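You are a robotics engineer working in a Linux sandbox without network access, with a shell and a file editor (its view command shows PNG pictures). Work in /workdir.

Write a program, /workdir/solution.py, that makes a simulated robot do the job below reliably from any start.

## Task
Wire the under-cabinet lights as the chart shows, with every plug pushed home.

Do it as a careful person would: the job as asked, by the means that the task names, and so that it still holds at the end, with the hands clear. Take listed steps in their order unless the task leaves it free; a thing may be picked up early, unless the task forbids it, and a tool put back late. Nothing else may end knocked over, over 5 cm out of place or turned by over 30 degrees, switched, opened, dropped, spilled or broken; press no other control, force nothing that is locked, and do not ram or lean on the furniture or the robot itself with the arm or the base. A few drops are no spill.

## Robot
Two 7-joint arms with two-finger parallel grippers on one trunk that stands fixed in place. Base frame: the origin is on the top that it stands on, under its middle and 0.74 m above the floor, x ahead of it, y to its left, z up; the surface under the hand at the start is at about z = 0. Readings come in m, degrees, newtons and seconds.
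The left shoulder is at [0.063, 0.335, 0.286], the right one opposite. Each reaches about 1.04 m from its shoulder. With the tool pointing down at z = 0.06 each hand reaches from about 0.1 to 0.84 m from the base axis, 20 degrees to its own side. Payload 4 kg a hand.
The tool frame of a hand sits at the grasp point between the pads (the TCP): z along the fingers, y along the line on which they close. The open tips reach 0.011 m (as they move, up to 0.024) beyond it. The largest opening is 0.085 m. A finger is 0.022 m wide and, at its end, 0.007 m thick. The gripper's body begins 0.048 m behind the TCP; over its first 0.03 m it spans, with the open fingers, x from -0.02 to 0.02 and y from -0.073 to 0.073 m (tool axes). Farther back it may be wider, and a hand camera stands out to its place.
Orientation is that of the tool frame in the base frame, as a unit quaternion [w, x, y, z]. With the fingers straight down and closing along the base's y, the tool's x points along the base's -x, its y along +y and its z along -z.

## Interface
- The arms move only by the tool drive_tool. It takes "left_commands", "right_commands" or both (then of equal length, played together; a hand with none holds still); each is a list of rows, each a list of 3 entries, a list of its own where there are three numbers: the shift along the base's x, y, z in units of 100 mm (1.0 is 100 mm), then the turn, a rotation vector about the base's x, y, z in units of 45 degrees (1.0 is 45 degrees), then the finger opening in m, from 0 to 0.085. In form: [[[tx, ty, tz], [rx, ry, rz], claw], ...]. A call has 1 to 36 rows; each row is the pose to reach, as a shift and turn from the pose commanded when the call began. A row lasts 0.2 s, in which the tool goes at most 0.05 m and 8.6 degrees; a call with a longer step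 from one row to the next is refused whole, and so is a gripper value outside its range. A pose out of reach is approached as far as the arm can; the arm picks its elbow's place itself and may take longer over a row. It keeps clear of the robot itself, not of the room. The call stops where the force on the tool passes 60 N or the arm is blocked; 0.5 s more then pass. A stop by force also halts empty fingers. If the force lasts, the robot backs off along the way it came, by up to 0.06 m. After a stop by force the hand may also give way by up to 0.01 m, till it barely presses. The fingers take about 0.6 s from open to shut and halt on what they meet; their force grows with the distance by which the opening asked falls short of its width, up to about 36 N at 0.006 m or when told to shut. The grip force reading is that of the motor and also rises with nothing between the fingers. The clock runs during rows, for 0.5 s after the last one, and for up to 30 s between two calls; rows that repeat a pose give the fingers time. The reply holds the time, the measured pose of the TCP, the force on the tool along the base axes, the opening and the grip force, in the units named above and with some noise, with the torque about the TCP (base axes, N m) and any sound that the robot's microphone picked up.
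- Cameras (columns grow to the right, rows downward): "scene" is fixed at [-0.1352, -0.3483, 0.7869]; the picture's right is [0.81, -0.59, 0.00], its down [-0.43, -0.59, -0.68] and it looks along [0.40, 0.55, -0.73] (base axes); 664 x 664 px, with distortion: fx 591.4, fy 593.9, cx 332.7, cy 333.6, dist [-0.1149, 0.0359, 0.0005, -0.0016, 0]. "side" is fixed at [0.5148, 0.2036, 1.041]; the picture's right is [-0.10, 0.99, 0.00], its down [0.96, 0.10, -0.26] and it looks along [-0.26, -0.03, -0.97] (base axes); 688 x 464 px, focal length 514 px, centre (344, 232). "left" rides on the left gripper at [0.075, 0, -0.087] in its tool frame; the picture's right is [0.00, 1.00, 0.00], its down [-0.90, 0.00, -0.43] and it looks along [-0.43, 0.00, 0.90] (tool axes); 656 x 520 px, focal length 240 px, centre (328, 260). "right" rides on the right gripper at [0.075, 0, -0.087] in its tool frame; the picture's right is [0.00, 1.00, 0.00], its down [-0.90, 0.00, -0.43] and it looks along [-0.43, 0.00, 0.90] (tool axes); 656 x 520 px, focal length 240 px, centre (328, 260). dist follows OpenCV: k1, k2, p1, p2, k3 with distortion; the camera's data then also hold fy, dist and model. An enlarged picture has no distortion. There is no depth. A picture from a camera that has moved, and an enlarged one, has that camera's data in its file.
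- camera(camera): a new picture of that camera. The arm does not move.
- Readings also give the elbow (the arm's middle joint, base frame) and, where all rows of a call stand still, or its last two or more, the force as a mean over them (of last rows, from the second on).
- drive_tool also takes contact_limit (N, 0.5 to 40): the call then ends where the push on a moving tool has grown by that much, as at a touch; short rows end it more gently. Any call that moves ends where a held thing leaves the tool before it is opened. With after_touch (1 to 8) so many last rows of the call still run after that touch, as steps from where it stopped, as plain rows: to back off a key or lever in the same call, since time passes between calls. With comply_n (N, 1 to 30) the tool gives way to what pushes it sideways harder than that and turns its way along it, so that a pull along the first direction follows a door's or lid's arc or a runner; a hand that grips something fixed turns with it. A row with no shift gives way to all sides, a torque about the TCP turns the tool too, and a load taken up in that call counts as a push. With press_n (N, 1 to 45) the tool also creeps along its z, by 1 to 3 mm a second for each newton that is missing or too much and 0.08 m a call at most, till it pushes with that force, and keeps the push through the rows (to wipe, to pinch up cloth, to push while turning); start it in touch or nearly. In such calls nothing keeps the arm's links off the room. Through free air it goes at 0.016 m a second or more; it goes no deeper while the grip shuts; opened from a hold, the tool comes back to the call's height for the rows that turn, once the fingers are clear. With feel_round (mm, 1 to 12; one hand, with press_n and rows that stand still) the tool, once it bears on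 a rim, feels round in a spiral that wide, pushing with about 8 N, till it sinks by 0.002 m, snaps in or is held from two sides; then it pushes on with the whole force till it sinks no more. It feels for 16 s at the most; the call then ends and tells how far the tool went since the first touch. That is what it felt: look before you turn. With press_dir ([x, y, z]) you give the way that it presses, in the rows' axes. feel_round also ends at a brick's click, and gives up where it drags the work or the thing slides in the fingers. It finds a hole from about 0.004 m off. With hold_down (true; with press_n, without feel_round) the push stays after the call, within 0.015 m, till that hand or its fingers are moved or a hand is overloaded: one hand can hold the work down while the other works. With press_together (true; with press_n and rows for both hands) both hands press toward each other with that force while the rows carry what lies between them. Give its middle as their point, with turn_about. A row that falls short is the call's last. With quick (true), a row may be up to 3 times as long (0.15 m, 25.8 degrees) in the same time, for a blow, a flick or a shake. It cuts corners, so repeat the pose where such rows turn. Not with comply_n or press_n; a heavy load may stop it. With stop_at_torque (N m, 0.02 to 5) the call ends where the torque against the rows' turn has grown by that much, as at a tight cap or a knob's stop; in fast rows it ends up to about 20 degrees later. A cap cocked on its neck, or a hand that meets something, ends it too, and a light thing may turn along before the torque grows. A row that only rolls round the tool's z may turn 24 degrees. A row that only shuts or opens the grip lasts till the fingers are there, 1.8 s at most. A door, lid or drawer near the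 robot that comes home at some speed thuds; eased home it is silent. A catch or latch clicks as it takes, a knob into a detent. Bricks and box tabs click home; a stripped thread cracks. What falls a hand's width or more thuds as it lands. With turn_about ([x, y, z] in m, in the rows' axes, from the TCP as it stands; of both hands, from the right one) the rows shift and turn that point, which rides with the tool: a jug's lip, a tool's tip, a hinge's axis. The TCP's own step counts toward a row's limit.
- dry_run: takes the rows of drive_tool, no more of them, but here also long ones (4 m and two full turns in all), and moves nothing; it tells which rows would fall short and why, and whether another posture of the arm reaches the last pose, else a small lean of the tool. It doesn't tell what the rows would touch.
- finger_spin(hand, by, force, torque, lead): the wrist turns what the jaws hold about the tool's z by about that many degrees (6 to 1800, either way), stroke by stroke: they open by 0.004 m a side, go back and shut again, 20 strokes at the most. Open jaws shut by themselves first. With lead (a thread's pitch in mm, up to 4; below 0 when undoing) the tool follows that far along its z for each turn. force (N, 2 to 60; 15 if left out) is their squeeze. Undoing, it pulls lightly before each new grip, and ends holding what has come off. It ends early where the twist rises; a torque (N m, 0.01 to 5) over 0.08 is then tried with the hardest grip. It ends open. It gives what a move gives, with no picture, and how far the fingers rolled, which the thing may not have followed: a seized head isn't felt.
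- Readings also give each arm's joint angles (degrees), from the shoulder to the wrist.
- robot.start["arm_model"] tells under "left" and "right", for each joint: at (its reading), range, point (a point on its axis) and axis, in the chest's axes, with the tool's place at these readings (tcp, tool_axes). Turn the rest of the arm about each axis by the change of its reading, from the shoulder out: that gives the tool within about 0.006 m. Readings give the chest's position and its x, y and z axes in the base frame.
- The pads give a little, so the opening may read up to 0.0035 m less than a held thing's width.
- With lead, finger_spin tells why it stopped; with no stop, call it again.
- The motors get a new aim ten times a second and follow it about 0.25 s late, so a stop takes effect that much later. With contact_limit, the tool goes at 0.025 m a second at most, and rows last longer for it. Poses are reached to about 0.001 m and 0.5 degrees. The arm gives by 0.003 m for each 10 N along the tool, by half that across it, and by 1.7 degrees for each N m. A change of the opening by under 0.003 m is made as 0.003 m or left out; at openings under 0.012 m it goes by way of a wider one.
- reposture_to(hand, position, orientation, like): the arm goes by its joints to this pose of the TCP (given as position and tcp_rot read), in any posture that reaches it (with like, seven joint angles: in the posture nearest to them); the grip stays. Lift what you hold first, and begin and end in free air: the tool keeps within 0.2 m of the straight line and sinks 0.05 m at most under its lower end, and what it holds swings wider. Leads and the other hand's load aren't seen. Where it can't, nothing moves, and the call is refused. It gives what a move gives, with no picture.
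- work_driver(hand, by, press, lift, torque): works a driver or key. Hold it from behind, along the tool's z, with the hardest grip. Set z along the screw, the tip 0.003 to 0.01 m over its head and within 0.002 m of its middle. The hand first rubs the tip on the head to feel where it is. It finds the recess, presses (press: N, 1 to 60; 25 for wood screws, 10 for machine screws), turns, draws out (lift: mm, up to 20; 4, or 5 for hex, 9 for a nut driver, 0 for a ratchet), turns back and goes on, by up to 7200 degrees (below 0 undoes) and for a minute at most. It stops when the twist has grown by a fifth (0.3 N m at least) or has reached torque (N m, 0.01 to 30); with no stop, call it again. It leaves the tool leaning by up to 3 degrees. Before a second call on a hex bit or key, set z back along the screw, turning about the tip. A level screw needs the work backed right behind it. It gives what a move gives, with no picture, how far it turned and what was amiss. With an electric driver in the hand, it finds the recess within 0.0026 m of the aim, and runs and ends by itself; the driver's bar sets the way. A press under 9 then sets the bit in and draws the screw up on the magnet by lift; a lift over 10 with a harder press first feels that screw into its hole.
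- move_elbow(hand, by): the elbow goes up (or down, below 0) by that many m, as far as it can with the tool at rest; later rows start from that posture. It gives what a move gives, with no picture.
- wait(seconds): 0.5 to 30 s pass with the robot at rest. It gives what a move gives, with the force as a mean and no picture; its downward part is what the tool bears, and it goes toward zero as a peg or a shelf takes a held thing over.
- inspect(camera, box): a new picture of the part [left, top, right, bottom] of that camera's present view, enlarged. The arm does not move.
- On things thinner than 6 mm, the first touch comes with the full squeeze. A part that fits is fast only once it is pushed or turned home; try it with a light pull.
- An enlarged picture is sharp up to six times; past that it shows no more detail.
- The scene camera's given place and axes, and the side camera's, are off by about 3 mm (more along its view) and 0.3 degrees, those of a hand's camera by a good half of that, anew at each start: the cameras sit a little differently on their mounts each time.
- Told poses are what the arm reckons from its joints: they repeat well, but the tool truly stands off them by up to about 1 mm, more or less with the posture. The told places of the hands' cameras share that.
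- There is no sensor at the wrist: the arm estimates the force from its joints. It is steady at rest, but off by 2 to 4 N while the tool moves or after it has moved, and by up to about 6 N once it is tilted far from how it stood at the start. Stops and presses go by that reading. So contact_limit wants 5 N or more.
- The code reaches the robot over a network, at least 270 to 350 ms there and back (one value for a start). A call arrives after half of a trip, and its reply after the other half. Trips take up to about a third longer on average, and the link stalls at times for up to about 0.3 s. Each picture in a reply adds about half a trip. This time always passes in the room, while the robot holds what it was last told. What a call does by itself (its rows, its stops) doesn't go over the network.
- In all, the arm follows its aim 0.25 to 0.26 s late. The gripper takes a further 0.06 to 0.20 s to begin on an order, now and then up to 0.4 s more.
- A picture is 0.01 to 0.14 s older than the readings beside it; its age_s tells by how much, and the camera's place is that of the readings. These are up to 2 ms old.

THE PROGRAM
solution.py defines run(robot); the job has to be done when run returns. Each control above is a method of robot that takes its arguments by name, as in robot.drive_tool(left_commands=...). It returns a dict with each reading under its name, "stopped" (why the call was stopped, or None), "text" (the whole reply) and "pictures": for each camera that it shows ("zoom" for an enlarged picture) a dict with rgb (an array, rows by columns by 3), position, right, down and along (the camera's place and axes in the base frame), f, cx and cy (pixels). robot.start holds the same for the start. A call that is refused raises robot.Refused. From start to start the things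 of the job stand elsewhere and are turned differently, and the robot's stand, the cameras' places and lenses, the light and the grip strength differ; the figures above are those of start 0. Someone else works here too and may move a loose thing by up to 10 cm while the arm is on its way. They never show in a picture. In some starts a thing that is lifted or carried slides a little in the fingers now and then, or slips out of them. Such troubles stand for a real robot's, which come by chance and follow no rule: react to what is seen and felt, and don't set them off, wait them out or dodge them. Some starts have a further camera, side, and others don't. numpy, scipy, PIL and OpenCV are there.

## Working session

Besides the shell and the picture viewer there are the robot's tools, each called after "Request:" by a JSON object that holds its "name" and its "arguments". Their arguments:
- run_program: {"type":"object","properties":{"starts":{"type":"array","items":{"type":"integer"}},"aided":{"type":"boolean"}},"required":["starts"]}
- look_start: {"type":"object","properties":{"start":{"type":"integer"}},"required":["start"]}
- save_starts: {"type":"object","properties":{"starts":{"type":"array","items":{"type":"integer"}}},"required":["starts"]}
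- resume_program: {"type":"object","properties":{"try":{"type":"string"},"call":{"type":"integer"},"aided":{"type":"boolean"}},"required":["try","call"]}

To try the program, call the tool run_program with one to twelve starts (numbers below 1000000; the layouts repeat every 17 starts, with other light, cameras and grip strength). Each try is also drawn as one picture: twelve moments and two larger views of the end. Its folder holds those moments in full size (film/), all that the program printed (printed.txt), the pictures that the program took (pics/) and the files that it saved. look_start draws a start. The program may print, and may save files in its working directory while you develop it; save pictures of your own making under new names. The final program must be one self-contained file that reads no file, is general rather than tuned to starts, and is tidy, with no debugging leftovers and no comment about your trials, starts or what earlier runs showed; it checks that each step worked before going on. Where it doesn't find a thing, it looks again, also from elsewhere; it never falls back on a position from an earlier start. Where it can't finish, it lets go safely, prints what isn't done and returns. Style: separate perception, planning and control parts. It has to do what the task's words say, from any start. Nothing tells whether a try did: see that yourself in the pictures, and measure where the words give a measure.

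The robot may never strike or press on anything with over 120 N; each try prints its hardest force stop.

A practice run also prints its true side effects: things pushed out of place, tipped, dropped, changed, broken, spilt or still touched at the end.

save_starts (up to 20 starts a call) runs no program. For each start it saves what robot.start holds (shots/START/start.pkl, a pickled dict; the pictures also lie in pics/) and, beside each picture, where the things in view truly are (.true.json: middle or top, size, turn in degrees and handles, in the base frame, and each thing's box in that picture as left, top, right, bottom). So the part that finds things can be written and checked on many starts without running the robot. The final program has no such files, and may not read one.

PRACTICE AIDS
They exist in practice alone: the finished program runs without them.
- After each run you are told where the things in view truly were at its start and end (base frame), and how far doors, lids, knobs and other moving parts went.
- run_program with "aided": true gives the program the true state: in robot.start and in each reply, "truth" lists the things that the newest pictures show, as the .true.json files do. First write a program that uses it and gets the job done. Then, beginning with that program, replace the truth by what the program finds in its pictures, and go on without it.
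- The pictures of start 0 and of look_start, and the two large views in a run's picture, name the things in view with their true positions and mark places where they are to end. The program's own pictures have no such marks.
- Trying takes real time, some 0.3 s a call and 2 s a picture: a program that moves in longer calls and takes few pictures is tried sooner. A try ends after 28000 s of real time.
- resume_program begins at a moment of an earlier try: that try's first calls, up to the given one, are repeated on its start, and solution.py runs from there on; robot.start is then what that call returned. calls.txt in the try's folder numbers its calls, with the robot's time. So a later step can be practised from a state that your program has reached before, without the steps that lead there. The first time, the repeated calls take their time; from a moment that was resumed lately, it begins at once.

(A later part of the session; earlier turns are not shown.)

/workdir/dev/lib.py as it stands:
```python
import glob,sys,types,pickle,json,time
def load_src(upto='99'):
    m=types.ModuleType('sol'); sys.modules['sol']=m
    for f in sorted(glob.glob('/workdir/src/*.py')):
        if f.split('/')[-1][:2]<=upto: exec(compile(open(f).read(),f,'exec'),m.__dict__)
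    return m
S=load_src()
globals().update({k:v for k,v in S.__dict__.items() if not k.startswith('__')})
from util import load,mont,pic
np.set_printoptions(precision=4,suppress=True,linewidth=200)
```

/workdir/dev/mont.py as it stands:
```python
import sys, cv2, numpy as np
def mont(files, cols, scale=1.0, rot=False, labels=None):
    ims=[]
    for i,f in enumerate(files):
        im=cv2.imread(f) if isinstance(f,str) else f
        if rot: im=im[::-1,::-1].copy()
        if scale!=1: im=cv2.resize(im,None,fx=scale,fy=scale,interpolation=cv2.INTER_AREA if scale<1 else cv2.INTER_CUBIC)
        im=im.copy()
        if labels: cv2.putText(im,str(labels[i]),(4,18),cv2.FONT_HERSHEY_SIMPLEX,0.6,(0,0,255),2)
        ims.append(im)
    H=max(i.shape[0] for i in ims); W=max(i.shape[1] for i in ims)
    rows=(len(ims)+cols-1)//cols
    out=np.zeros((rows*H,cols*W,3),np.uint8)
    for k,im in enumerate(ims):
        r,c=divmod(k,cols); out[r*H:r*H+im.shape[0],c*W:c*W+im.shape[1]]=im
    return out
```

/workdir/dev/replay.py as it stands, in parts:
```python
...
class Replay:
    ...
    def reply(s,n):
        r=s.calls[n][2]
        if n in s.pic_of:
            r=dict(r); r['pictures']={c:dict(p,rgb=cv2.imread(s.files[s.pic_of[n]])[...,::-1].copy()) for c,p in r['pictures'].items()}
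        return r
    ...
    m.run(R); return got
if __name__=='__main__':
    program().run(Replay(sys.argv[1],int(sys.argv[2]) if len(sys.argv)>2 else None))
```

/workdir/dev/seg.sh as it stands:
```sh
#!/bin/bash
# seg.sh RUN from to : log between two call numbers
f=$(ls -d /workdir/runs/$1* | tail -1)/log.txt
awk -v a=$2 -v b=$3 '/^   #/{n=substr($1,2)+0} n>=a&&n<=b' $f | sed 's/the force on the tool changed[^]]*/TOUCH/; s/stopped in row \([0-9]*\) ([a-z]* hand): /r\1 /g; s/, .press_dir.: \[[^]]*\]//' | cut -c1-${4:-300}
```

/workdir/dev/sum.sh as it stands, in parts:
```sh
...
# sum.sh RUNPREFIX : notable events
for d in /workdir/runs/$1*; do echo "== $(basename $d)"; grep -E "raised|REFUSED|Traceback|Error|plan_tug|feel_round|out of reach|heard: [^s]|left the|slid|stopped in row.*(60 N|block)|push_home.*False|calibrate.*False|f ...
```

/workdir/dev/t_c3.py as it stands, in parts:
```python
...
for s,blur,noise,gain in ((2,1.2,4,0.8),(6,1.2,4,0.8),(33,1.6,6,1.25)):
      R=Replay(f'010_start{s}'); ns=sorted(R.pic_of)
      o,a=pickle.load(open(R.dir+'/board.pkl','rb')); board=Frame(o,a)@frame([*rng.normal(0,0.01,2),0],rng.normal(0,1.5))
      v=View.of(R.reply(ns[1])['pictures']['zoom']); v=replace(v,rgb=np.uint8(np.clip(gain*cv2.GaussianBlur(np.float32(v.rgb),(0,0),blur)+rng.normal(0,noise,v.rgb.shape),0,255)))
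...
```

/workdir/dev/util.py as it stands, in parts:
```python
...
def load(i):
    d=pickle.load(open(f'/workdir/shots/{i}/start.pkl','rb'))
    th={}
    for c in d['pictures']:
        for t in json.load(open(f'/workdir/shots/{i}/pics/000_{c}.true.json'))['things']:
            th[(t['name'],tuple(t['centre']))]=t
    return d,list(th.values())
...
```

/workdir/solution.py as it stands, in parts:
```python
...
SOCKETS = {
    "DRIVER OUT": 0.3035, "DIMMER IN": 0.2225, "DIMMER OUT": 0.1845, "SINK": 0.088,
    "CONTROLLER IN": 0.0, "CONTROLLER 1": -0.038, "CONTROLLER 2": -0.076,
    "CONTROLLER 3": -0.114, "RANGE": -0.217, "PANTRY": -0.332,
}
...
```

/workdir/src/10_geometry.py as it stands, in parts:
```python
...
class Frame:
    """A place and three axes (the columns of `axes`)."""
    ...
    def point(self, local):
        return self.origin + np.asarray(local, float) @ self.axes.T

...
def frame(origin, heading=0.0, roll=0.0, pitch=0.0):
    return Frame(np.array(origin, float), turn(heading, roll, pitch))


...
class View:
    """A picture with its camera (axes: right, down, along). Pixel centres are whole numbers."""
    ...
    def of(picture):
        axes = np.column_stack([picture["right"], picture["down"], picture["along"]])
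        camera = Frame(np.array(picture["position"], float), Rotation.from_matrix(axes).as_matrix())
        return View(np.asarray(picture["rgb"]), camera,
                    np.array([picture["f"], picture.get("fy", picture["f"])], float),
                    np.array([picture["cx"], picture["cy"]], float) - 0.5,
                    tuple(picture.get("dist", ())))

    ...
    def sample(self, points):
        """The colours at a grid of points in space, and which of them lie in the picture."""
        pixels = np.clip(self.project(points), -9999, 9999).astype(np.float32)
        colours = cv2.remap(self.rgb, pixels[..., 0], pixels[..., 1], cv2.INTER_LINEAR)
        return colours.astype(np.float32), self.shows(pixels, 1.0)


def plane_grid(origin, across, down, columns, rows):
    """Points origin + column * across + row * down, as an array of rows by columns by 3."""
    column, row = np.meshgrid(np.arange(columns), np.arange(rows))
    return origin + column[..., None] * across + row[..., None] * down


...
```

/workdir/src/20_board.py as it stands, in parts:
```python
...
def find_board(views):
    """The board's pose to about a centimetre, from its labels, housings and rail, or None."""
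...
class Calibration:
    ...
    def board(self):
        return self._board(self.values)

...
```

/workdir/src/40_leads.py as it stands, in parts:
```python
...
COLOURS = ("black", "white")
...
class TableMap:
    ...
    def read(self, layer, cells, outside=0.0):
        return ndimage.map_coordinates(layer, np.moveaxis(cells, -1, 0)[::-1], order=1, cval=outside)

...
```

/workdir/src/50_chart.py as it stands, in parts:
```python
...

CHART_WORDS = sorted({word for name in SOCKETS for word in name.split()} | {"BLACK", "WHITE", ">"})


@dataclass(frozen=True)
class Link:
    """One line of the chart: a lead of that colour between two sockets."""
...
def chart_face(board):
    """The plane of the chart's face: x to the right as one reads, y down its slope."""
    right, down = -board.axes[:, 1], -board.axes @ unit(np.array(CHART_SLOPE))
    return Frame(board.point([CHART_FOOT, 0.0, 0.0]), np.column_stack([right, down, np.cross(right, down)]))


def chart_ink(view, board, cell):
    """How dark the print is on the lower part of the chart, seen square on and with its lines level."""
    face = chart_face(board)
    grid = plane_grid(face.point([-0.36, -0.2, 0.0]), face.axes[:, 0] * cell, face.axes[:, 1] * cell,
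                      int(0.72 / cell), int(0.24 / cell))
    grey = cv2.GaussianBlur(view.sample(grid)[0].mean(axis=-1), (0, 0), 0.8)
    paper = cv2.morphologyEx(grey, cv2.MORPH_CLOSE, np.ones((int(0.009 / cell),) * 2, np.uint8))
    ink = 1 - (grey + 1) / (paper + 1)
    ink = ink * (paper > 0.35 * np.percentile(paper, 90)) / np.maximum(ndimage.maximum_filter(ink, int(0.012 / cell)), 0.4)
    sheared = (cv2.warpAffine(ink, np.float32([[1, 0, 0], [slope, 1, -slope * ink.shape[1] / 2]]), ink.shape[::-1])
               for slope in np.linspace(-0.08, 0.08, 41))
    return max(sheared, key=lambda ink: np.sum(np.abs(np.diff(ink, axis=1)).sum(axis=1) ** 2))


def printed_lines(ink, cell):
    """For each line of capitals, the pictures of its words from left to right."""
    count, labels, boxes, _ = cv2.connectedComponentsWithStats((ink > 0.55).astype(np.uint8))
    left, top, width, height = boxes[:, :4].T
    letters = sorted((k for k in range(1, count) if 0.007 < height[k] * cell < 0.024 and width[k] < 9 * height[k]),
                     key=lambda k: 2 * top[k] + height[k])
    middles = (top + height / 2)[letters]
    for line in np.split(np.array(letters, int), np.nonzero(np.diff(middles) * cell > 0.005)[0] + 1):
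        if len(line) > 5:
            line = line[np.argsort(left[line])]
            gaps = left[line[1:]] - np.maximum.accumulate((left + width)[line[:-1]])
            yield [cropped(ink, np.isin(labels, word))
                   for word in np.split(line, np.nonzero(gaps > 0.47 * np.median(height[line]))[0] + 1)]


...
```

View /workdir/dev/m0.png

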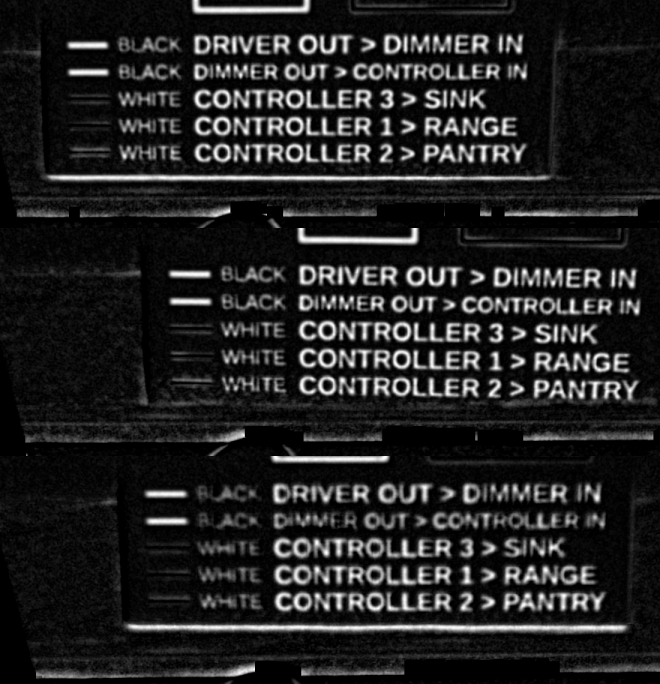

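```bash
cd /workdir; python3 - <<'E'
p='src/50_chart.py'; s=open(p).read()
a=s.index('def chart_ink')
s=s[:a]+'''def chart_ink(view, board):
    """How dark the print is on the lower part of the chart, seen square on and with its lines level."""
    face = chart_face(board)
    grid = plane_grid(face.point([-0.36, -0.19, 0.0]), face.axes[:, 0] * PRINT_CELL, face.axes[:, 1] * PRINT_CELL,
                      int(0.72 / PRINT_CELL), int(0.23 / PRINT_CELL))
    grey = cv2.GaussianBlur(view.sample(grid)[0].mean(axis=-1), (0, 0), 0.8)
    paper = cv2.morphologyEx(grey, cv2.MORPH_CLOSE, np.ones((int(0.009 / PRINT_CELL),) * 2, np.uint8))
    ink = (paper - grey) / (paper + 30)
    sheared = (cv2.warpAffine(ink, np.float32([[1, 0, 0], [slope, 1, -slope * ink.shape[1] / 2]]), ink.shape[::-1])
               for slope in np.linspace(-0.08, 0.08, 41))
    return max(sheared, key=lambda ink: np.sum(np.abs(np.diff(ink, axis=1)).sum(axis=1) ** 2))


def word_patterns(word):
    """The word in print, with blank paper round it, in all the sizes that it may have."""
    drawn = np.zeros((100, 600), np.uint8)
    cv2.putText(drawn, word, (10, 75), cv2.FONT_HERSHEY_COMPLEX if word.isdigit() else cv2.FONT_HERSHEY_SIMPLEX, 2.4, 255, 8)
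    left, top, width, height = cv2.boundingRect(drawn)
    drawn = np.pad(np.float32(drawn[top:top + height, left:left + width]), ((12, 12), (16, 16)))
    for size, stretch in itertools.product(LETTER_HEIGHTS, np.arange(0.86, 1.2, 0.03 if len(word) > 3 else 0.1)):
        scale = size / PRINT_CELL / height
        pattern = cv2.resize(drawn, None, fx=scale * stretch, fy=scale, interpolation=cv2.INTER_AREA)
        yield cv2.GaussianBlur(pattern, (0, 0), 1.0)


def find_words(ink):
    """(row, column, word) for the middle of each of the chart's words that shows in the ink."""
    sightings = []
    for word in CHART_WORDS:
        for pattern in word_patterns(word):
            score = cv2.matchTemplate(ink, pattern, cv2.TM_CCOEFF_NORMED)
            height, width = pattern.shape
            for row, column in zip(*np.nonzero((score > 0.5) & (score == cv2.dilate(score, np.ones((5, 5)))))):
                if ink[row:row + height, column:column + width].std() > 0.025:
                    weight = score[row, column] + 0.06 * min(len(word), 6)
                    sightings.append((weight, row + height / 2, column + width / 2, width / 2 - 0.2 * height, word))
    kept = []
    for _, row, column, half, word in sorted(sightings, reverse=True):
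        if all(abs(row - other[0]) * PRINT_CELL > 0.012 or abs(column - other[1]) > half + other[2] for other in kept):
            kept.append((row, column, half, word))
    return sorted((row, column, word) for row, column, _, word in kept)


def read_chart(view, board):
    """The links that the chart lists, or None unless they read so that each socket is named once."""
    words, names, links = find_words(chart_ink(view, board)), "|".join(SOCKETS), []
    for first_row, _, first_word in words:
        if first_word.lower() in COLOURS:
            line = sorted((column, word) for row, column, word in words if abs(row - first_row) * PRINT_CELL < 0.007)
            match = re.search(f"{first_word} ({names}) > ({names})", " ".join(word for _, word in line))
            links += [Link(first_word.lower(), match.groups())] if match else []
    return links if sorted(end for link in links for end in link.ends) == sorted(SOCKETS) else None


'''
s=s.replace('''{"BLACK", "WHITE", ">"})
''','''{"BLACK", "WHITE", ">"})
PRINT_CELL = 0.0009
LETTER_HEIGHTS = (0.0105, 0.0115, 0.0125, 0.0135, 0.0147)
''')
open(p,'w').write(s)
E
cd dev; cat > t_c1.py <<'E'
from lib import *
from replay import Replay
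import multiprocessing as mp
cv2.setNumThreads(1)
def lines(v,board):
    W=find_words(chart_ink(v,board)); out=[]; 
    for r,c,w in W:
        if not out or r-out[-1][-1][0]>6: out.append([])
        out[-1].append((r,c,w))
    return '\n'.join(' '.join(w for _,_,w in sorted(l,key=lambda e:e[1])) for l in out)
def verdict(L): return '-' if L is None else 'ok' if [l.ends[0][-1]+l.ends[1][0]+l.colour[0] for l in L]==['TDb','TCb','3Sw','1Rw','2Pw'] else 'WRONG'
def job(a):
    s,k,blur,noise,gain=a; rng=np.random.default_rng(s+k)
    R=Replay(f'010_start{s}'); n=sorted(R.pic_of)[k]
    o,a=pickle.load(open(R.dir+'/board.pkl','rb')); board=Frame(o,a)@frame([*rng.normal(0,0.007,2),0],rng.normal(0,1.))
    v=View.of(list(R.reply(n)['pictures'].values())[0])
    if blur: v=replace(v,rgb=np.uint8(np.clip(gain*cv2.GaussianBlur(np.float32(v.rgb),(0,0),blur)+rng.normal(0,noise,v.rgb.shape),0,255)))
    t=time.process_time(); r=verdict(read_chart(v,board)); t=time.process_time()-t
    return r,t,(lines(v,board) if r!='ok' else '')
if __name__=='__main__':
  with mp.Pool(2) as P:
    for k,deg in ((1,(0,0,1)),(0,(0,0,1)),(1,(1.2,4,0.8)),(1,(1.6,6,1.25))):
        res=P.map(job,[(s,k,*deg) for s in (2,6,10,25,31,33)]); print(k,deg,[r[0] for r in res],round(res[0][1],1))
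        bad=[r[2] for r in res if r[2]]
        if bad: print(bad[0])
E
python3 t_c1.py
```

```text
1 (0, 0, 1) ['-', '-', '-', 'ok', '-', '-'] 2.0
1 1 1 1 1 1 1 1 1 1 1 1
1 1 1 1 1 1 1
PANTRY IN DIMMER 1
1
SINK DIMMER BLACK DIMMER 1 1 1 1 1 > DRIVER 1 1 1 > IN 1 1 1 1
1 DIMMER BLACK DIMMER OUT > CONTROLLER IN 1 1 1
WHITE DRIVER 1 1 1 1 1 1 > 3 > SINK 1 1
1
3 1 WHITE DRIVER 1 1 1 1 1 1 1 > 1 > 1 > PANTRY 1 1 1 1
3 WHITE DRIVER 1 1 1 1 1 1 1 > 2 > DRIVER 1 1 1
IN IN IN IN IN IN 1
2 1
0 (0, 0, 1) ['-', '-', '-', '-', '-', '-'] 2.0
1 1 1 1 1 1 1 1 1 1
1 1 3
PANTRY IN DIMMER 1 3 1
IN
PANTRY IN DIMMER BLACK DIMMER OUT > DIMMER IN WHITE DIMMER 2
3 DIMMER BLACK DIMMER OUT > CONTROLLER IN 2 1 IN
3 WHITE DRIVER 1 1 1 1 1 1 > 3 > SINK 1 IN
2
WHITE DRIVER 1 1 1 1 1 1 > 1 > RANGE 1
1
1 2 > WHITE DRIVER 1 1 1 1 1 1 1 2 > PANTRY 1
IN IN IN
IN
DIMMER PANTRY
1 (1.2, 4, 0.8) ['-', '-', '-', 'ok', '-', '-'] 2.0
1 1 1 1 1 1 1 IN 1 1 1 1 1 1
DIMMER IN DIMMER 1 1
1
SINK DIMMER BLACK DIMMER OUT > 1 1 PANTRY IN 2 2 1
DIMMER BLACK DIMMER OUT > CONTROLLER IN 1 1 1
1 1
2 WHITE DRIVER 1 1 1 1 1 1 2 3 > SINK 1 1 1
2 1 WHITE DRIVER 1 1 1 1 1 1 1 1 > 1 DRIVER 1 1 1
RANGE WHITE DRIVER 1 1 1 1 1 1 1 2 > DRIVER 1 1
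3 1
DIMMER PANTRY IN IN IN IN IN IN IN IN IN IN IN IN IN PANTRY PANTRY 1
IN 2 1
1 (1.6, 6, 1.25) ['-', '-', '-', 'ok', '-', '-'] 2.0
1
1 1
1 1 1
DIMMER IN DIMMER 1
SINK 2 DIMMER DIMMER BLACK BLACK DIMMER DIMMER OUT OUT > > 1 1 CONTROLLER PANTRY IN IN 1 1 2 1 1 1
2
WHITE DRIVER 3 1 1 1 1 1 3 > SINK 1
3 WHITE DRIVER 3 1 1 1 1 1 1 > 1 DRIVER 1
3 2 WHITE DRIVER 3 1 1 1 1 1 2 > DRIVER 1 1 1
DIMMER IN DIMMER IN IN IN DIMMER IN IN IN IN IN IN IN IN PANTRY IN PANTRY 1
IN IN IN IN IN 1
```

```bash
cd /workdir; python3 - <<'E'
p='src/50_chart.py'; s=open(p).read()
a=s.index('def word_patterns'); b=s.index('def read_chart')
s=s[:a]+'''def printed(word, height=60):
    """The word in a plain typeface, with blank paper round it."""
    pictures = []
    for letter in word:
        drawn = np.zeros((100, 100), np.uint8)
        cv2.putText(drawn, letter, (10, 75), cv2.FONT_HERSHEY_COMPLEX if letter.isdigit() else cv2.FONT_HERSHEY_SIMPLEX, 2.4, 255, 9)
        left, top, columns, rows = cv2.boundingRect(drawn)
        width = next((width for letters, width in LETTER_WIDTHS.items() if letter in letters), 1.05)
        drawn = cv2.resize(np.float32(drawn[top:top + rows, left:left + columns]), (round((width - 0.17) * height), height))
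        pictures.append(np.pad(drawn, ((0, 0), (5, 5))))
    return np.pad(np.hstack(pictures), ((12, 12), (16, 16)))


def strokes(ink):
    """The ink without what runs on evenly along the line."""
    return ink - 0.85 * ndimage.uniform_filter1d(ink, int(0.02 / PRINT_CELL), axis=1, mode="constant")


def find_words(ink):
    """(row, column, word) for the middle of each of the chart's words that shows in the ink."""
    ink, sightings = strokes(ink), []
    for word, size, stretch in itertools.product(CHART_WORDS, np.arange(0.0105, 0.0155, 0.0008), (0.95, 0.975, 1.0, 1.025, 1.05)):
        scale = size / PRINT_CELL / 60
        pattern = cv2.resize(printed(word), None, fx=scale * stretch, fy=scale, interpolation=cv2.INTER_AREA)
        score = cv2.matchTemplate(ink, strokes(cv2.GaussianBlur(pattern, (0, 0), 1.0)), cv2.TM_CCOEFF_NORMED)
        height, width = pattern.shape
        lenience = 0.04 * min(len(word), 5)
        for row, column in zip(*np.nonzero((score > 0.65 - lenience) & (score == cv2.dilate(score, np.ones((5, 5)))))):
            sightings.append((score[row, column] + lenience, row + height / 2, column + width / 2, width / 2 - 0.2 * height, word))
    kept = []
    for _, row, column, half, word in sorted(sightings, reverse=True):
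        if all(abs(row - other[0]) * PRINT_CELL > 0.012 or abs(column - other[1]) > half + other[2] for other in kept):
            kept.append((row, column, half, word))
    return sorted((row, column, word) for row, column, _, word in kept)


'''+s[b:]
s=s.replace('LETTER_HEIGHTS = (0.0105, 0.0115, 0.0125, 0.0135, 0.0147)','LETTER_WIDTHS = {"I": 0.4, "123>": 0.83, "LT": 0.89, "EPSVY": 0.97, "GO": 1.13, "M": 1.21, "W": 1.37}  # in heights')
open(p,'w').write(s)
E
cd dev; python3 t_c1.py
```

```text
1 (0, 0, 1) ['ok', 'ok', 'ok', 'ok', 'ok', 'ok'] 1.7
0 (0, 0, 1) ['ok', 'ok', 'ok', 'ok', 'ok', 'ok'] 1.6
1 (1.2, 4, 0.8) ['ok', 'ok', 'ok', 'ok', 'ok', 'ok'] 1.6
1 (1.6, 6, 1.25) ['ok', 'ok', 'ok', 'ok', 'ok', 'ok'] 1.6
```

```bash
cd /workdir/dev; cat > t_c4.py <<'E'
from t_c1 import *
import lib
R=Replay('010_start6'); n=sorted(R.pic_of)[1]
o,a=pickle.load(open(R.dir+'/board.pkl','rb')); board=Frame(o,a)
v=View.of(R.reply(n)['pictures']['zoom']); ink=chart_ink(v,board); W=find_words(ink)
ctrl=[(r,c) for r,c,w in W if w=='CONTROLLER'][1:]
dig=[min(((r,c) for r,c,w in W if w.isdigit() and abs(r-r0)<5 and c>c0),key=lambda e:e[1]) for r0,c0 in ctrl]
for perm in itertools.permutations(range(3)):
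    k=ink.copy(); sl=[np.s_[int(r)-11:int(r)+11,int(c)-9:int(c)+9] for r,c in dig]
    for i,j in enumerate(perm): k[sl[i]]=ink[sl[j]]
    lib.S.chart_ink=lambda *a:k
    print(perm,[str(l)[-24:] for l in read_chart(v,board)[2:]])
lib.S.chart_ink=chart_ink
with mp.Pool(2) as P:
    for k,deg in ((1,(2.2,10,0.6)),(1,(3,8,1.0)),(0,(1.0,5,1.0))):
        res=P.map(job,[(s,k,*deg) for s in (2,6,10,25,31,33)]); print(k,deg,[r[0] for r in res])
E
python3 t_c4.py
```

```text
(0, 1, 2) ['rom CONTROLLER 3 to SINK', 'om CONTROLLER 1 to RANGE', 'm CONTROLLER 2 to PANTRY']
(0, 2, 1) ['rom CONTROLLER 3 to SINK', 'om CONTROLLER 2 to RANGE', 'm CONTROLLER 1 to PANTRY']
(1, 0, 2) ['rom CONTROLLER 1 to SINK', 'om CONTROLLER 3 to RANGE', 'm CONTROLLER 2 to PANTRY']
(1, 2, 0) ['rom CONTROLLER 1 to SINK', 'om CONTROLLER 2 to RANGE', 'm CONTROLLER 3 to PANTRY']
(2, 0, 1) ['rom CONTROLLER 2 to SINK', 'om CONTROLLER 3 to RANGE', 'm CONTROLLER 1 to PANTRY']
(2, 1, 0) ['rom CONTROLLER 2 to SINK', 'om CONTROLLER 1 to RANGE', 'm CONTROLLER 3 to PANTRY']
1 (2.2, 10, 0.6) ['-', '-', '-', '-', '-', '-']
1 (3, 8, 1.0) ['-', '-', '-', '-', '-', '-']
0 (1.0, 5, 1.0) ['ok', 'ok', 'ok', 'ok', 'ok', 'ok']
```

```bash
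cd /workdir; for r in 009_start13 009_start3; do grep -E "contact_limit': 7|press_n|push_home" runs/$r/log.txt | sed 's/the force on the tool changed[^]]*/TOUCH/; s/stopped in row \([0-9]*\) ([a-z]* hand): /r\1 /g; s/, .press_dir.: \[[^]]*\]//' | cut -c1-150 | sed -n 5,26p; done | head -30; grep -n " c7" runs/009_start9/log.txt | cut -c1-330; cat dev/t_board.py dev/util.py
```

```text
   #56 t110.8 l 1 {'contact_limit': 7} [0.4141 0.3739 0.0521] [ -0.1 -10.1  -9.3] F [-0.4, -0.4, -4.3] w 0.0122 j7 -137.4 ["r1 TOUCH]
   #57 t113.6 l 10 {'press_n': 14} [0.4161 0.3741 0.0526] [  0.  -10.4 -10.5] F [-14.1, 1.8, 1.6] w 0.0122 j7 -138.3 
   #58 t116.4 l 10 {'press_n': 24} [0.4199 0.374  0.0521] [  0.2 -10.5 -11.2] F [-22.9, 2.8, 4.2] w 0.0122 j7 -138.9 ['heard: snap']
push_home [0.0s] True at [ 0.3088  0.251  -0.6793]
   #59 t118.4 l 6 {'press_n': 3} [0.4194 0.3739 0.0517] [ -0.1 -10.2  -9.4] F [-3.2, 0.5, -2.6] w 0.0122 j7 -137.7 
   #92 t191.2 l 1 {'contact_limit': 7} [0.4137 0.067  0.0531] [-0.1  0.3 -9.8] F [-0.4, 0.1, -1.2] w 0.0122 j7 134.8 ["r1 TOUCH]
   #93 t194.0 l 10 {'press_n': 14} [0.4147 0.0674 0.0533] [ -0.5   0.1 -10.2] F [-14.0, 2.5, 3.7] w 0.0122 j7 135.5 
   #94 t196.8 l 10 {'press_n': 24} [0.4201 0.0666 0.0534] [ -0.5   0.3 -11. ] F [-23.1, 2.5, 7.4] w 0.0122 j7 136.1 ['heard: snap']
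push_home [0.0s] True at [ 0.3669 -0.3935 -0.2993]
   #95 t198.8 l 6 {'press_n': 3} [0.4196 0.0667 0.0529] [-0.1 -0.1 -9.4] F [-3.7, 0.2, 0.1] w 0.0122 j7 135.1 
   #111 t227.1 l 1 {'contact_limit': 7} [0.4139 0.2463 0.0549] [-0.1 10.6 -7.4] F [-1.8, 0.5, -2.3] w 0.0122 j7 140.7 ["r1 TOUCH]
   #112 t230.0 l 10 {'press_n': 14} [0.415  0.2462 0.0551] [ 0.2 10.6 -8.2] F [-13.4, 0.0, -0.8] w 0.0122 j7 141.1 
   #113 t232.8 l 10 {'press_n': 24} [0.4207 0.2464 0.0553] [-0.  10.8 -8.9] F [-24.5, -1.6, 3.1] w 0.0122 j7 141.8 ['heard: snap']
push_home [0.0s] True at [ 1.0742 -0.0605 -0.5947]
   #114 t234.8 l 6 {'press_n': 3} [0.4201 0.2464 0.0548] [ 0.4 10.4 -7.3] F [-4.3, -1.2, -4.2] w 0.0122 j7 140.8 
   #130 t260.6 l 1 {'contact_limit': 7} [ 0.412  -0.047   0.0516] [-0.2  0.3 -0.3] F [0.1, -1.0, -2.8] w 0.0122 j7 116.6 ["r1 TOUCH]
   #131 t263.4 l 10 {'press_n': 14} [ 0.4135 -0.047   0.0517] [-0.6  0.5 -1. ] F [-13.2, 1.7, 0.5] w 0.0122 j7 117.6 
   #132 t266.2 l 10 {'press_n': 24} [ 0.418  -0.0474  0.0515] [-0.6  0.7 -1.6] F [-23.6, 4.0, 5.0] w 0.0122 j7 118.3 ['heard: snap']
push_home [0.0s] True at [ 1.0137 -0.2253 -0.6785]
   #133 t268.2 l 6 {'press_n': 3} [ 0.4177 -0.0473  0.0511] [-0.3  0.2 -0.3] F [-3.2, 0.3, -1.7] w 0.0122 j7 117.0 
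   #149 t294.1 l 1 {'contact_limit': 7} [0.4116 0.1549 0.0518] [-0.6  0.3  0.5] F [-2.4, 0.2, -2.8] w 0.0122 j7 130.2 ["r1 TOUCH]
   #150 t296.9 l 10 {'press_n': 14} [0.4121 0.1551 0.0519] [-0.8  0.2  0.1] F [-13.8, -0.7, 2.0] w 0.0122 j7 130.8 
   #37 t66.2 r 6 {'press_n': 3} [0.4199 0.2391 0.0539] [ 0.1 -0.5 -7.2] F [-3.0, -1.3, -3.2] w 0.012 j7 112.0 
   #55 t101.8 l 1 {'contact_limit': 7} [0.413  0.3159 0.0527] [-0.2  9.8 -8.3] F [2.6, -1.1, -0.9] w 0.012 j7 146.1 ["r1 TOUCH]
   #56 t104.6 l 10 {'press_n': 14} [0.4152 0.3159 0.0531] [-0.3 10.  -9.8] F [-14.3, -2.2, 6.0] w 0.012 j7 146.9 
   #57 t107.4 l 10 {'press_n': 24} [0.4194 0.316  0.0531] [ -0.2  10.  -10.4] F [-23.9, -5.6, 8.6] w 0.012 j7 147.4 ['heard: snap']
push_home [0.0s] True at [ 0.1691  0.1728 -0.107 ]
   #58 t109.4 l 6 {'press_n': 3} [0.4189 0.3161 0.0526] [-0.2  9.9 -8.9] F [-3.0, -2.2, 1.7] w 0.012 j7 146.5 
   #74 t136.4 l 1 {'contact_limit': 7} [0.4085 0.0169 0.0516] [-0.   0.2 -0.6] F [1.5, -0.3, 1.1] w 0.012 j7 118.7 ["r1 TOUCH]
   #75 t139.2 l 10 {'press_n': 14} [0.4129 0.0168 0.0524] [-0.2  0.5 -1.7] F [-14.3, 1.3, 4.9] w 0.012 j7 120.2 
131:survey [2.2s] y=-0.01 w[0.579 0.037]h101>1 c148 | w[0.525 0.025]h102>0 c148 | w[0.659 0.01 ]h68>3 c149 | w[ 0.712 -0.01 ]h67>2 c149 | w[0.979 0.014]h95>None c76 | w[0.922 0.006]h98>None c76
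199:survey [1.6s] y=-0.13 w[0.921 0.005]h97>None c7 | w[0.977 0.013]h97>None c7 | w[ 0.618 -0.067]h60>None c200
from lib import *
P=pickle.load(open('poses0.pkl','rb'))
for i in range(17):
    d,_=load(i); out=[]
    for cams in (['scene','left','right','side'],['scene','left','right'],['left','right'],['scene']):
        t=time.time(); b=find_board([View.of(d['pictures'][c]) for c in cams])
        out.append(None if b is None else (b.origin[:2].round(3).tolist(),round(float(b.heading),1)))
    print(i,out,round(time.time()-t,2))
import pickle, json, numpy as np, cv2
from mont import mont
def load(i):
    d=pickle.load(open(f'/workdir/shots/{i}/start.pkl','rb'))
    th={}
    for c in d['pictures']:
        for t in json.load(open(f'/workdir/shots/{i}/pics/000_{c}.true.json'))['things']:
            th[(t['name'],tuple(t['centre']))]=t
    return d,list(th.values())
def project(p,P):
    P=np.asarray(P,float); d=P-np.asarray(p['position'])
    z=d@np.asarray(p['along']); z=np.where(z>1e-3,z,np.nan)
    x=d@np.asarray(p['right'])/z; y=d@np.asarray(p['down'])/z
    if 'dist' in p:
        k1,k2,p1,p2,k3=p['dist'][:5]; r2=x*x+y*y; s=1+k1*r2+k2*r2*r2+k3*r2**3
        x,y=x*s+2*p1*x*y+p2*(r2+2*x*x), y*s+p1*(r2+2*y*y)+2*p2*x*y
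    return np.stack([p['f']*x+p['cx'],p.get('fy',p['f'])*y+p['cy']],-1)
def rect(p,o,u,v,w,h,res):
    a,b=np.meshgrid(np.arange(w)*res,np.arange(h)*res)
    P=np.asarray(o)+a[...,None]*np.asarray(u)+b[...,None]*np.asarray(v)
    uv=np.nan_to_num(project(p,P),nan=-10).astype(np.float32)
    return cv2.remap(p['rgb'],uv[...,0]-0.5,uv[...,1]-0.5,cv2.INTER_CUBIC)
def pic(f):
    p=json.load(open(f.replace('.png','.json')))
    p={k:(np.array(v) if isinstance(v,list) else v) for k,v in p.items()}
    p['rgb']=cv2.imread(f.replace('.json','.png'))[...,::-1].copy(); return p
def ray(p,uv):
    d=(uv[0]-p['cx'])/p['f']*p['right']+(uv[1]-p['cy'])/p['f']*p['down']+p['along']; return d/np.linalg.norm(d)
def tri(obs):
    A=np.zeros((3,3));b=np.zeros(3)
    for p,uv in obs:
        d=ray(p,uv); M=np.eye(3)-np.outer(d,d); A+=M; b+=M@p['position']
    return np.linalg.solve(A,b)
def onz(p,uv,z):
    d=ray(p,uv); return p['position']+d*(z-p['position'][2])/d[2]
```

Request:
{"name": "save_starts", "arguments": {"starts": [1001,1002,1003,1004,1005,1006,1007,1008,1009,1010,1011,1012,1013,1014,1015,1016,1017,1029,1030,1031]}}

```text
shots/1001: start.pkl, pics/000_scene.true.json, pics/000_right.true.json, pics/000_left.true.json, pics/000_side.true.json
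shots/1002: start.pkl, pics/000_scene.true.json, pics/000_right.true.json, pics/000_left.true.json, pics/000_side.true.json
shots/1003: start.pkl, pics/000_scene.true.json, pics/000_right.true.json, pics/000_left.true.json, pics/000_side.true.json
shots/1004: start.pkl, pics/000_scene.true.json, pics/000_right.true.json, pics/000_left.true.json, pics/000_side.true.json
shots/1005: start.pkl, pics/000_scene.true.json, pics/000_right.true.json, pics/000_left.true.json, pics/000_side.true.json
shots/1006: start.pkl, pics/000_scene.true.json, pics/000_right.true.json, pics/000_left.true.json, pics/000_side.true.json
shots/1007: start.pkl, pics/000_scene.true.json, pics/000_right.true.json, pics/000_left.true.json, pics/000_side.true.json
shots/1008: start.pkl, pics/000_scene.true.json, pics/000_right.true.json, pics/000_left.true.json, pics/000_side.true.json
shots/1009: start.pkl, pics/000_scene.true.json, pics/000_right.true.json, pics/000_left.true.json, pics/000_side.true.json
shots/1010: start.pkl, pics/000_scene.true.json, pics/000_right.true.json, pics/000_left.true.json, pics/000_side.true.json
shots/1011: start.pkl, pics/000_scene.true.json, pics/000_right.true.json, pics/000_left.true.json, pics/000_side.true.json
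shots/1012: start.pkl, pics/000_scene.true.json, pics/000_right.true.json, pics/000_left.true.json, pics/000_side.true.json
shots/1013: start.pkl, pics/000_scene.true.json, pics/000_right.true.json, pics/000_left.true.json, pics/000_side.true.json
shots/1014: start.pkl, pics/000_scene.true.json, pics/000_right.true.json, pics/000_left.true.json, pics/000_side.true.json
shots/1015: start.pkl, pics/000_scene.true.json, pics/000_right.true.json, pics/000_left.true.json, pics/000_side.true.json
shots/1016: start.pkl, pics/000_scene.true.json, pics/000_right.true.json, pics/000_left.true.json, pics/000_side.true.json
shots/1017: start.pkl, pics/000_scene.true.json, pics/000_right.true.json, pics/000_left.true.json, pics/000_side.true.json
shots/1029: start.pkl, pics/000_scene.true.json, pics/000_right.true.json, pics/000_left.true.json, pics/000_side.true.json
shots/1030: start.pkl, pics/000_scene.true.json, pics/000_right.true.json, pics/000_left.true.json, pics/000_side.true.json
shots/1031: start.pkl, pics/000_scene.true.json, pics/000_right.true.json, pics/000_left.true.json, pics/000_side.true.json
```

```bash
cd /workdir/dev; cat > t_board.py <<'E'
from lib import *
import multiprocessing as mp
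cv2.setNumThreads(1)
def job(i):
    d,_=load(i); out=[]
    for cams in (['scene','left','right','side'],['scene','left','right'],['left','right']):
        b=find_board([View.of(d['pictures'][c]) for c in cams if c in d['pictures']])
        out.append(None if b is None else (*b.origin[:2].round(3).tolist(),round(float(b.heading),1)))
    return i,i%17,list(d['pictures']),out
with mp.Pool(2) as P:
    for r in P.map(job,list(range(1001,1018))+[1029,1030,1031]): print(r[0],r[1],len(r[2]),r[3])
E
python3 t_board.py; ./seg.sh 009_start9 150 200 250 | grep -v '^   #'
```

```text
1001 15 4 [(0.428, 0.066, 0.0), (0.428, 0.066, 0.0), (0.428, 0.066, 0.0)]
1002 16 4 [(0.384, -0.034, 0.0), (0.382, -0.034, 1.0), (0.376, -0.032, 0.0)]
1003 0 4 [(0.432, 0.116, 0.0), (0.432, 0.118, 0.0), (0.428, 0.12, 0.0)]
1004 1 4 [(0.428, -0.036, 0.0), (0.428, -0.036, 0.0), (0.428, -0.036, 0.0)]
1005 2 4 [(0.384, -0.034, 0.0), (0.388, -0.034, 0.0), (0.384, -0.034, -0.5)]
1006 3 4 [(0.436, 0.014, 0.0), (0.436, 0.014, 0.0), (0.424, 0.018, 0.0)]
1007 4 4 [(0.38, -0.036, 0.0), (0.38, -0.036, 0.0), (0.376, -0.034, 0.0)]
1008 5 4 [(0.43, -0.032, -1.0), (0.428, -0.034, 0.0), (0.432, -0.036, 0.0)]
1009 6 4 [(0.432, -0.08, 0.0), (0.432, -0.078, 0.5), (0.428, -0.08, 0.0)]
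1010 7 4 [(0.384, 0.068, 0.0), (0.384, 0.068, 0.0), (0.382, 0.064, -0.5)]
1011 8 4 [(0.428, -0.084, -0.5), (0.428, -0.084, -0.5), (0.432, -0.086, 0.0)]
1012 9 4 [(0.582, 0.082, 89.5), (0.582, 0.08, 89.5), (0.582, 0.082, 89.0)]
1013 10 4 [(0.58, 0.084, 90.0), (0.578, 0.084, 90.0), (0.58, 0.08, 90.0)]
1014 11 4 [(0.584, 0.08, 90.0), (0.586, 0.08, 90.0), (0.584, 0.076, 90.0)]
1015 12 4 [(0.432, 0.012, 0.0), (0.432, 0.012, 0.0), (0.428, 0.016, 0.0)]
1016 13 4 [(0.428, 0.064, 0.0), (0.428, 0.064, 0.0), (0.428, 0.064, 0.0)]
1017 14 4 [(0.432, 0.116, 0.0), (0.432, 0.118, 0.0), (0.428, 0.116, 0.0)]
1029 9 4 [(0.584, 0.076, 90.0), (0.588, 0.08, 90.0), (0.588, 0.082, 90.5)]
1030 10 4 [(0.582, 0.08, 90.5), (0.582, 0.08, 90.5), (0.576, 0.082, 91.0)]
1031 11 4 [(0.582, 0.08, 90.0), (0.584, 0.08, 90.0), (0.586, 0.08, 90.0)]
survey [1.6s] y=-0.33 w[0.921 0.005]h97>1 c25 | w[0.977 0.014]h96>0 c25 | w[ 0.619 -0.067]h61>None c222
finger_room [0.0s] w[0.921 0.005]h97 0.002 err [ 1.0742 -1.9535 -0.1075] dh -0.9
finger_room [0.0s] w[0.977 0.014]h96 0.002 err [ 1.4114 -2.777  -0.1465] dh -1.6
plan_transfer [0.0s] none
plan_tug [0.2s] w[0.921 0.005]h97 right at [ 0.9153 -0.0555  0.0018] h217 pitch -35 open 0.022 shift [-0.2598 -0.15    0.    ] cost 11.2
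plan_tug [0.3s] w[0.977 0.014]h96 right at [ 0.9257 -0.1504  0.0018] h175 pitch -35 open 0.022 shift [-0.2898  0.0776  0.    ] cost 65.9
survey [2.1s] y=-0.13 w[ 0.698 -0.154]h66>1 c114 | w[ 0.842 -0.11 ]h37>0 c114 | w[ 0.366 -0.158]h153>3 c113 | w[ 0.619 -0.066]h60>2 c113
finger_room [0.0s] w[ 0.366 -0.158]h153 0.002 err [-0.9217 -0.014  -0.1861] dh 1.6
finger_room [0.0s] w[ 0.619 -0.066]h60 0.0048 err [ 1.9018 -0.0111  0.0643] dh 1.0
plan_transfer [0.1s] right w[ 0.366 -0.158]h153 -> CONTROLLER 1 pitch 0 roll 0 seat 0 cost 0.3
finger_room [0.0s] w[ 0.366 -0.157]h151 0.002 err [-0.3982 -1.1533  0.1111] dh 0.1
sight_sockets [0.0s] ['CONTROLLER 1'] of ['CONTROLLER 1'] miss [0.0787 0.1239]
fit_held_plug [0.0s] match 0.93 0.94 moved [-0.0519 -0.3087  0.1085] [0.2 0.1 0.2] err [ 0.5909 -1.0097  0.225 ] dh 0.4
push_home [0.0s] True at [ 0.8239 -0.2309 -0.5461]
survey [1.6s] y=-0.13 w[ 0.624 -0.053]h84>CONTROLLER 1 c150 | w[ 0.842 -0.11 ]h37>2 c146 | w[ 0.698 -0.154]h67>1 c146
finger_room [0.0s] w[ 0.624 -0.053]h84 None err [ 1.1547 -0.5551 -0.1651] dh -0.8
plan_transfer [0.0s] none
plan_tug [0.1s] w[ 0.624 -0.053]h84 right at [ 0.6216 -0.0937  0.0018] h111 pitch 0 open 0.016 shift [ 0.0181 -0.0676  0.    ] cost 1.3
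survey [1.8s] y=-0.13 w[ 0.678 -0.079]h44>CONTROLLER 1 c119 | w[ 0.698 -0.154]h66>2 c146 | w[ 0.843 -0.11 ]h37>1 c146
finger_room [0.0s] w[ 0.678 -0.079]h44 0.0048 err [ 1.4336 -0.5287 -0.1313] dh 0.3
plan_transfer [0.1s] right w[ 0.678 -0.079]h44 -> RANGE pitch 8 roll 0 seat -28 cost 2.7
finger_room [0.0s] w[ 0.678 -0.079]h44 0.0048 err [ 0.8252 -0.7324  0.3106] dh 0.4
```

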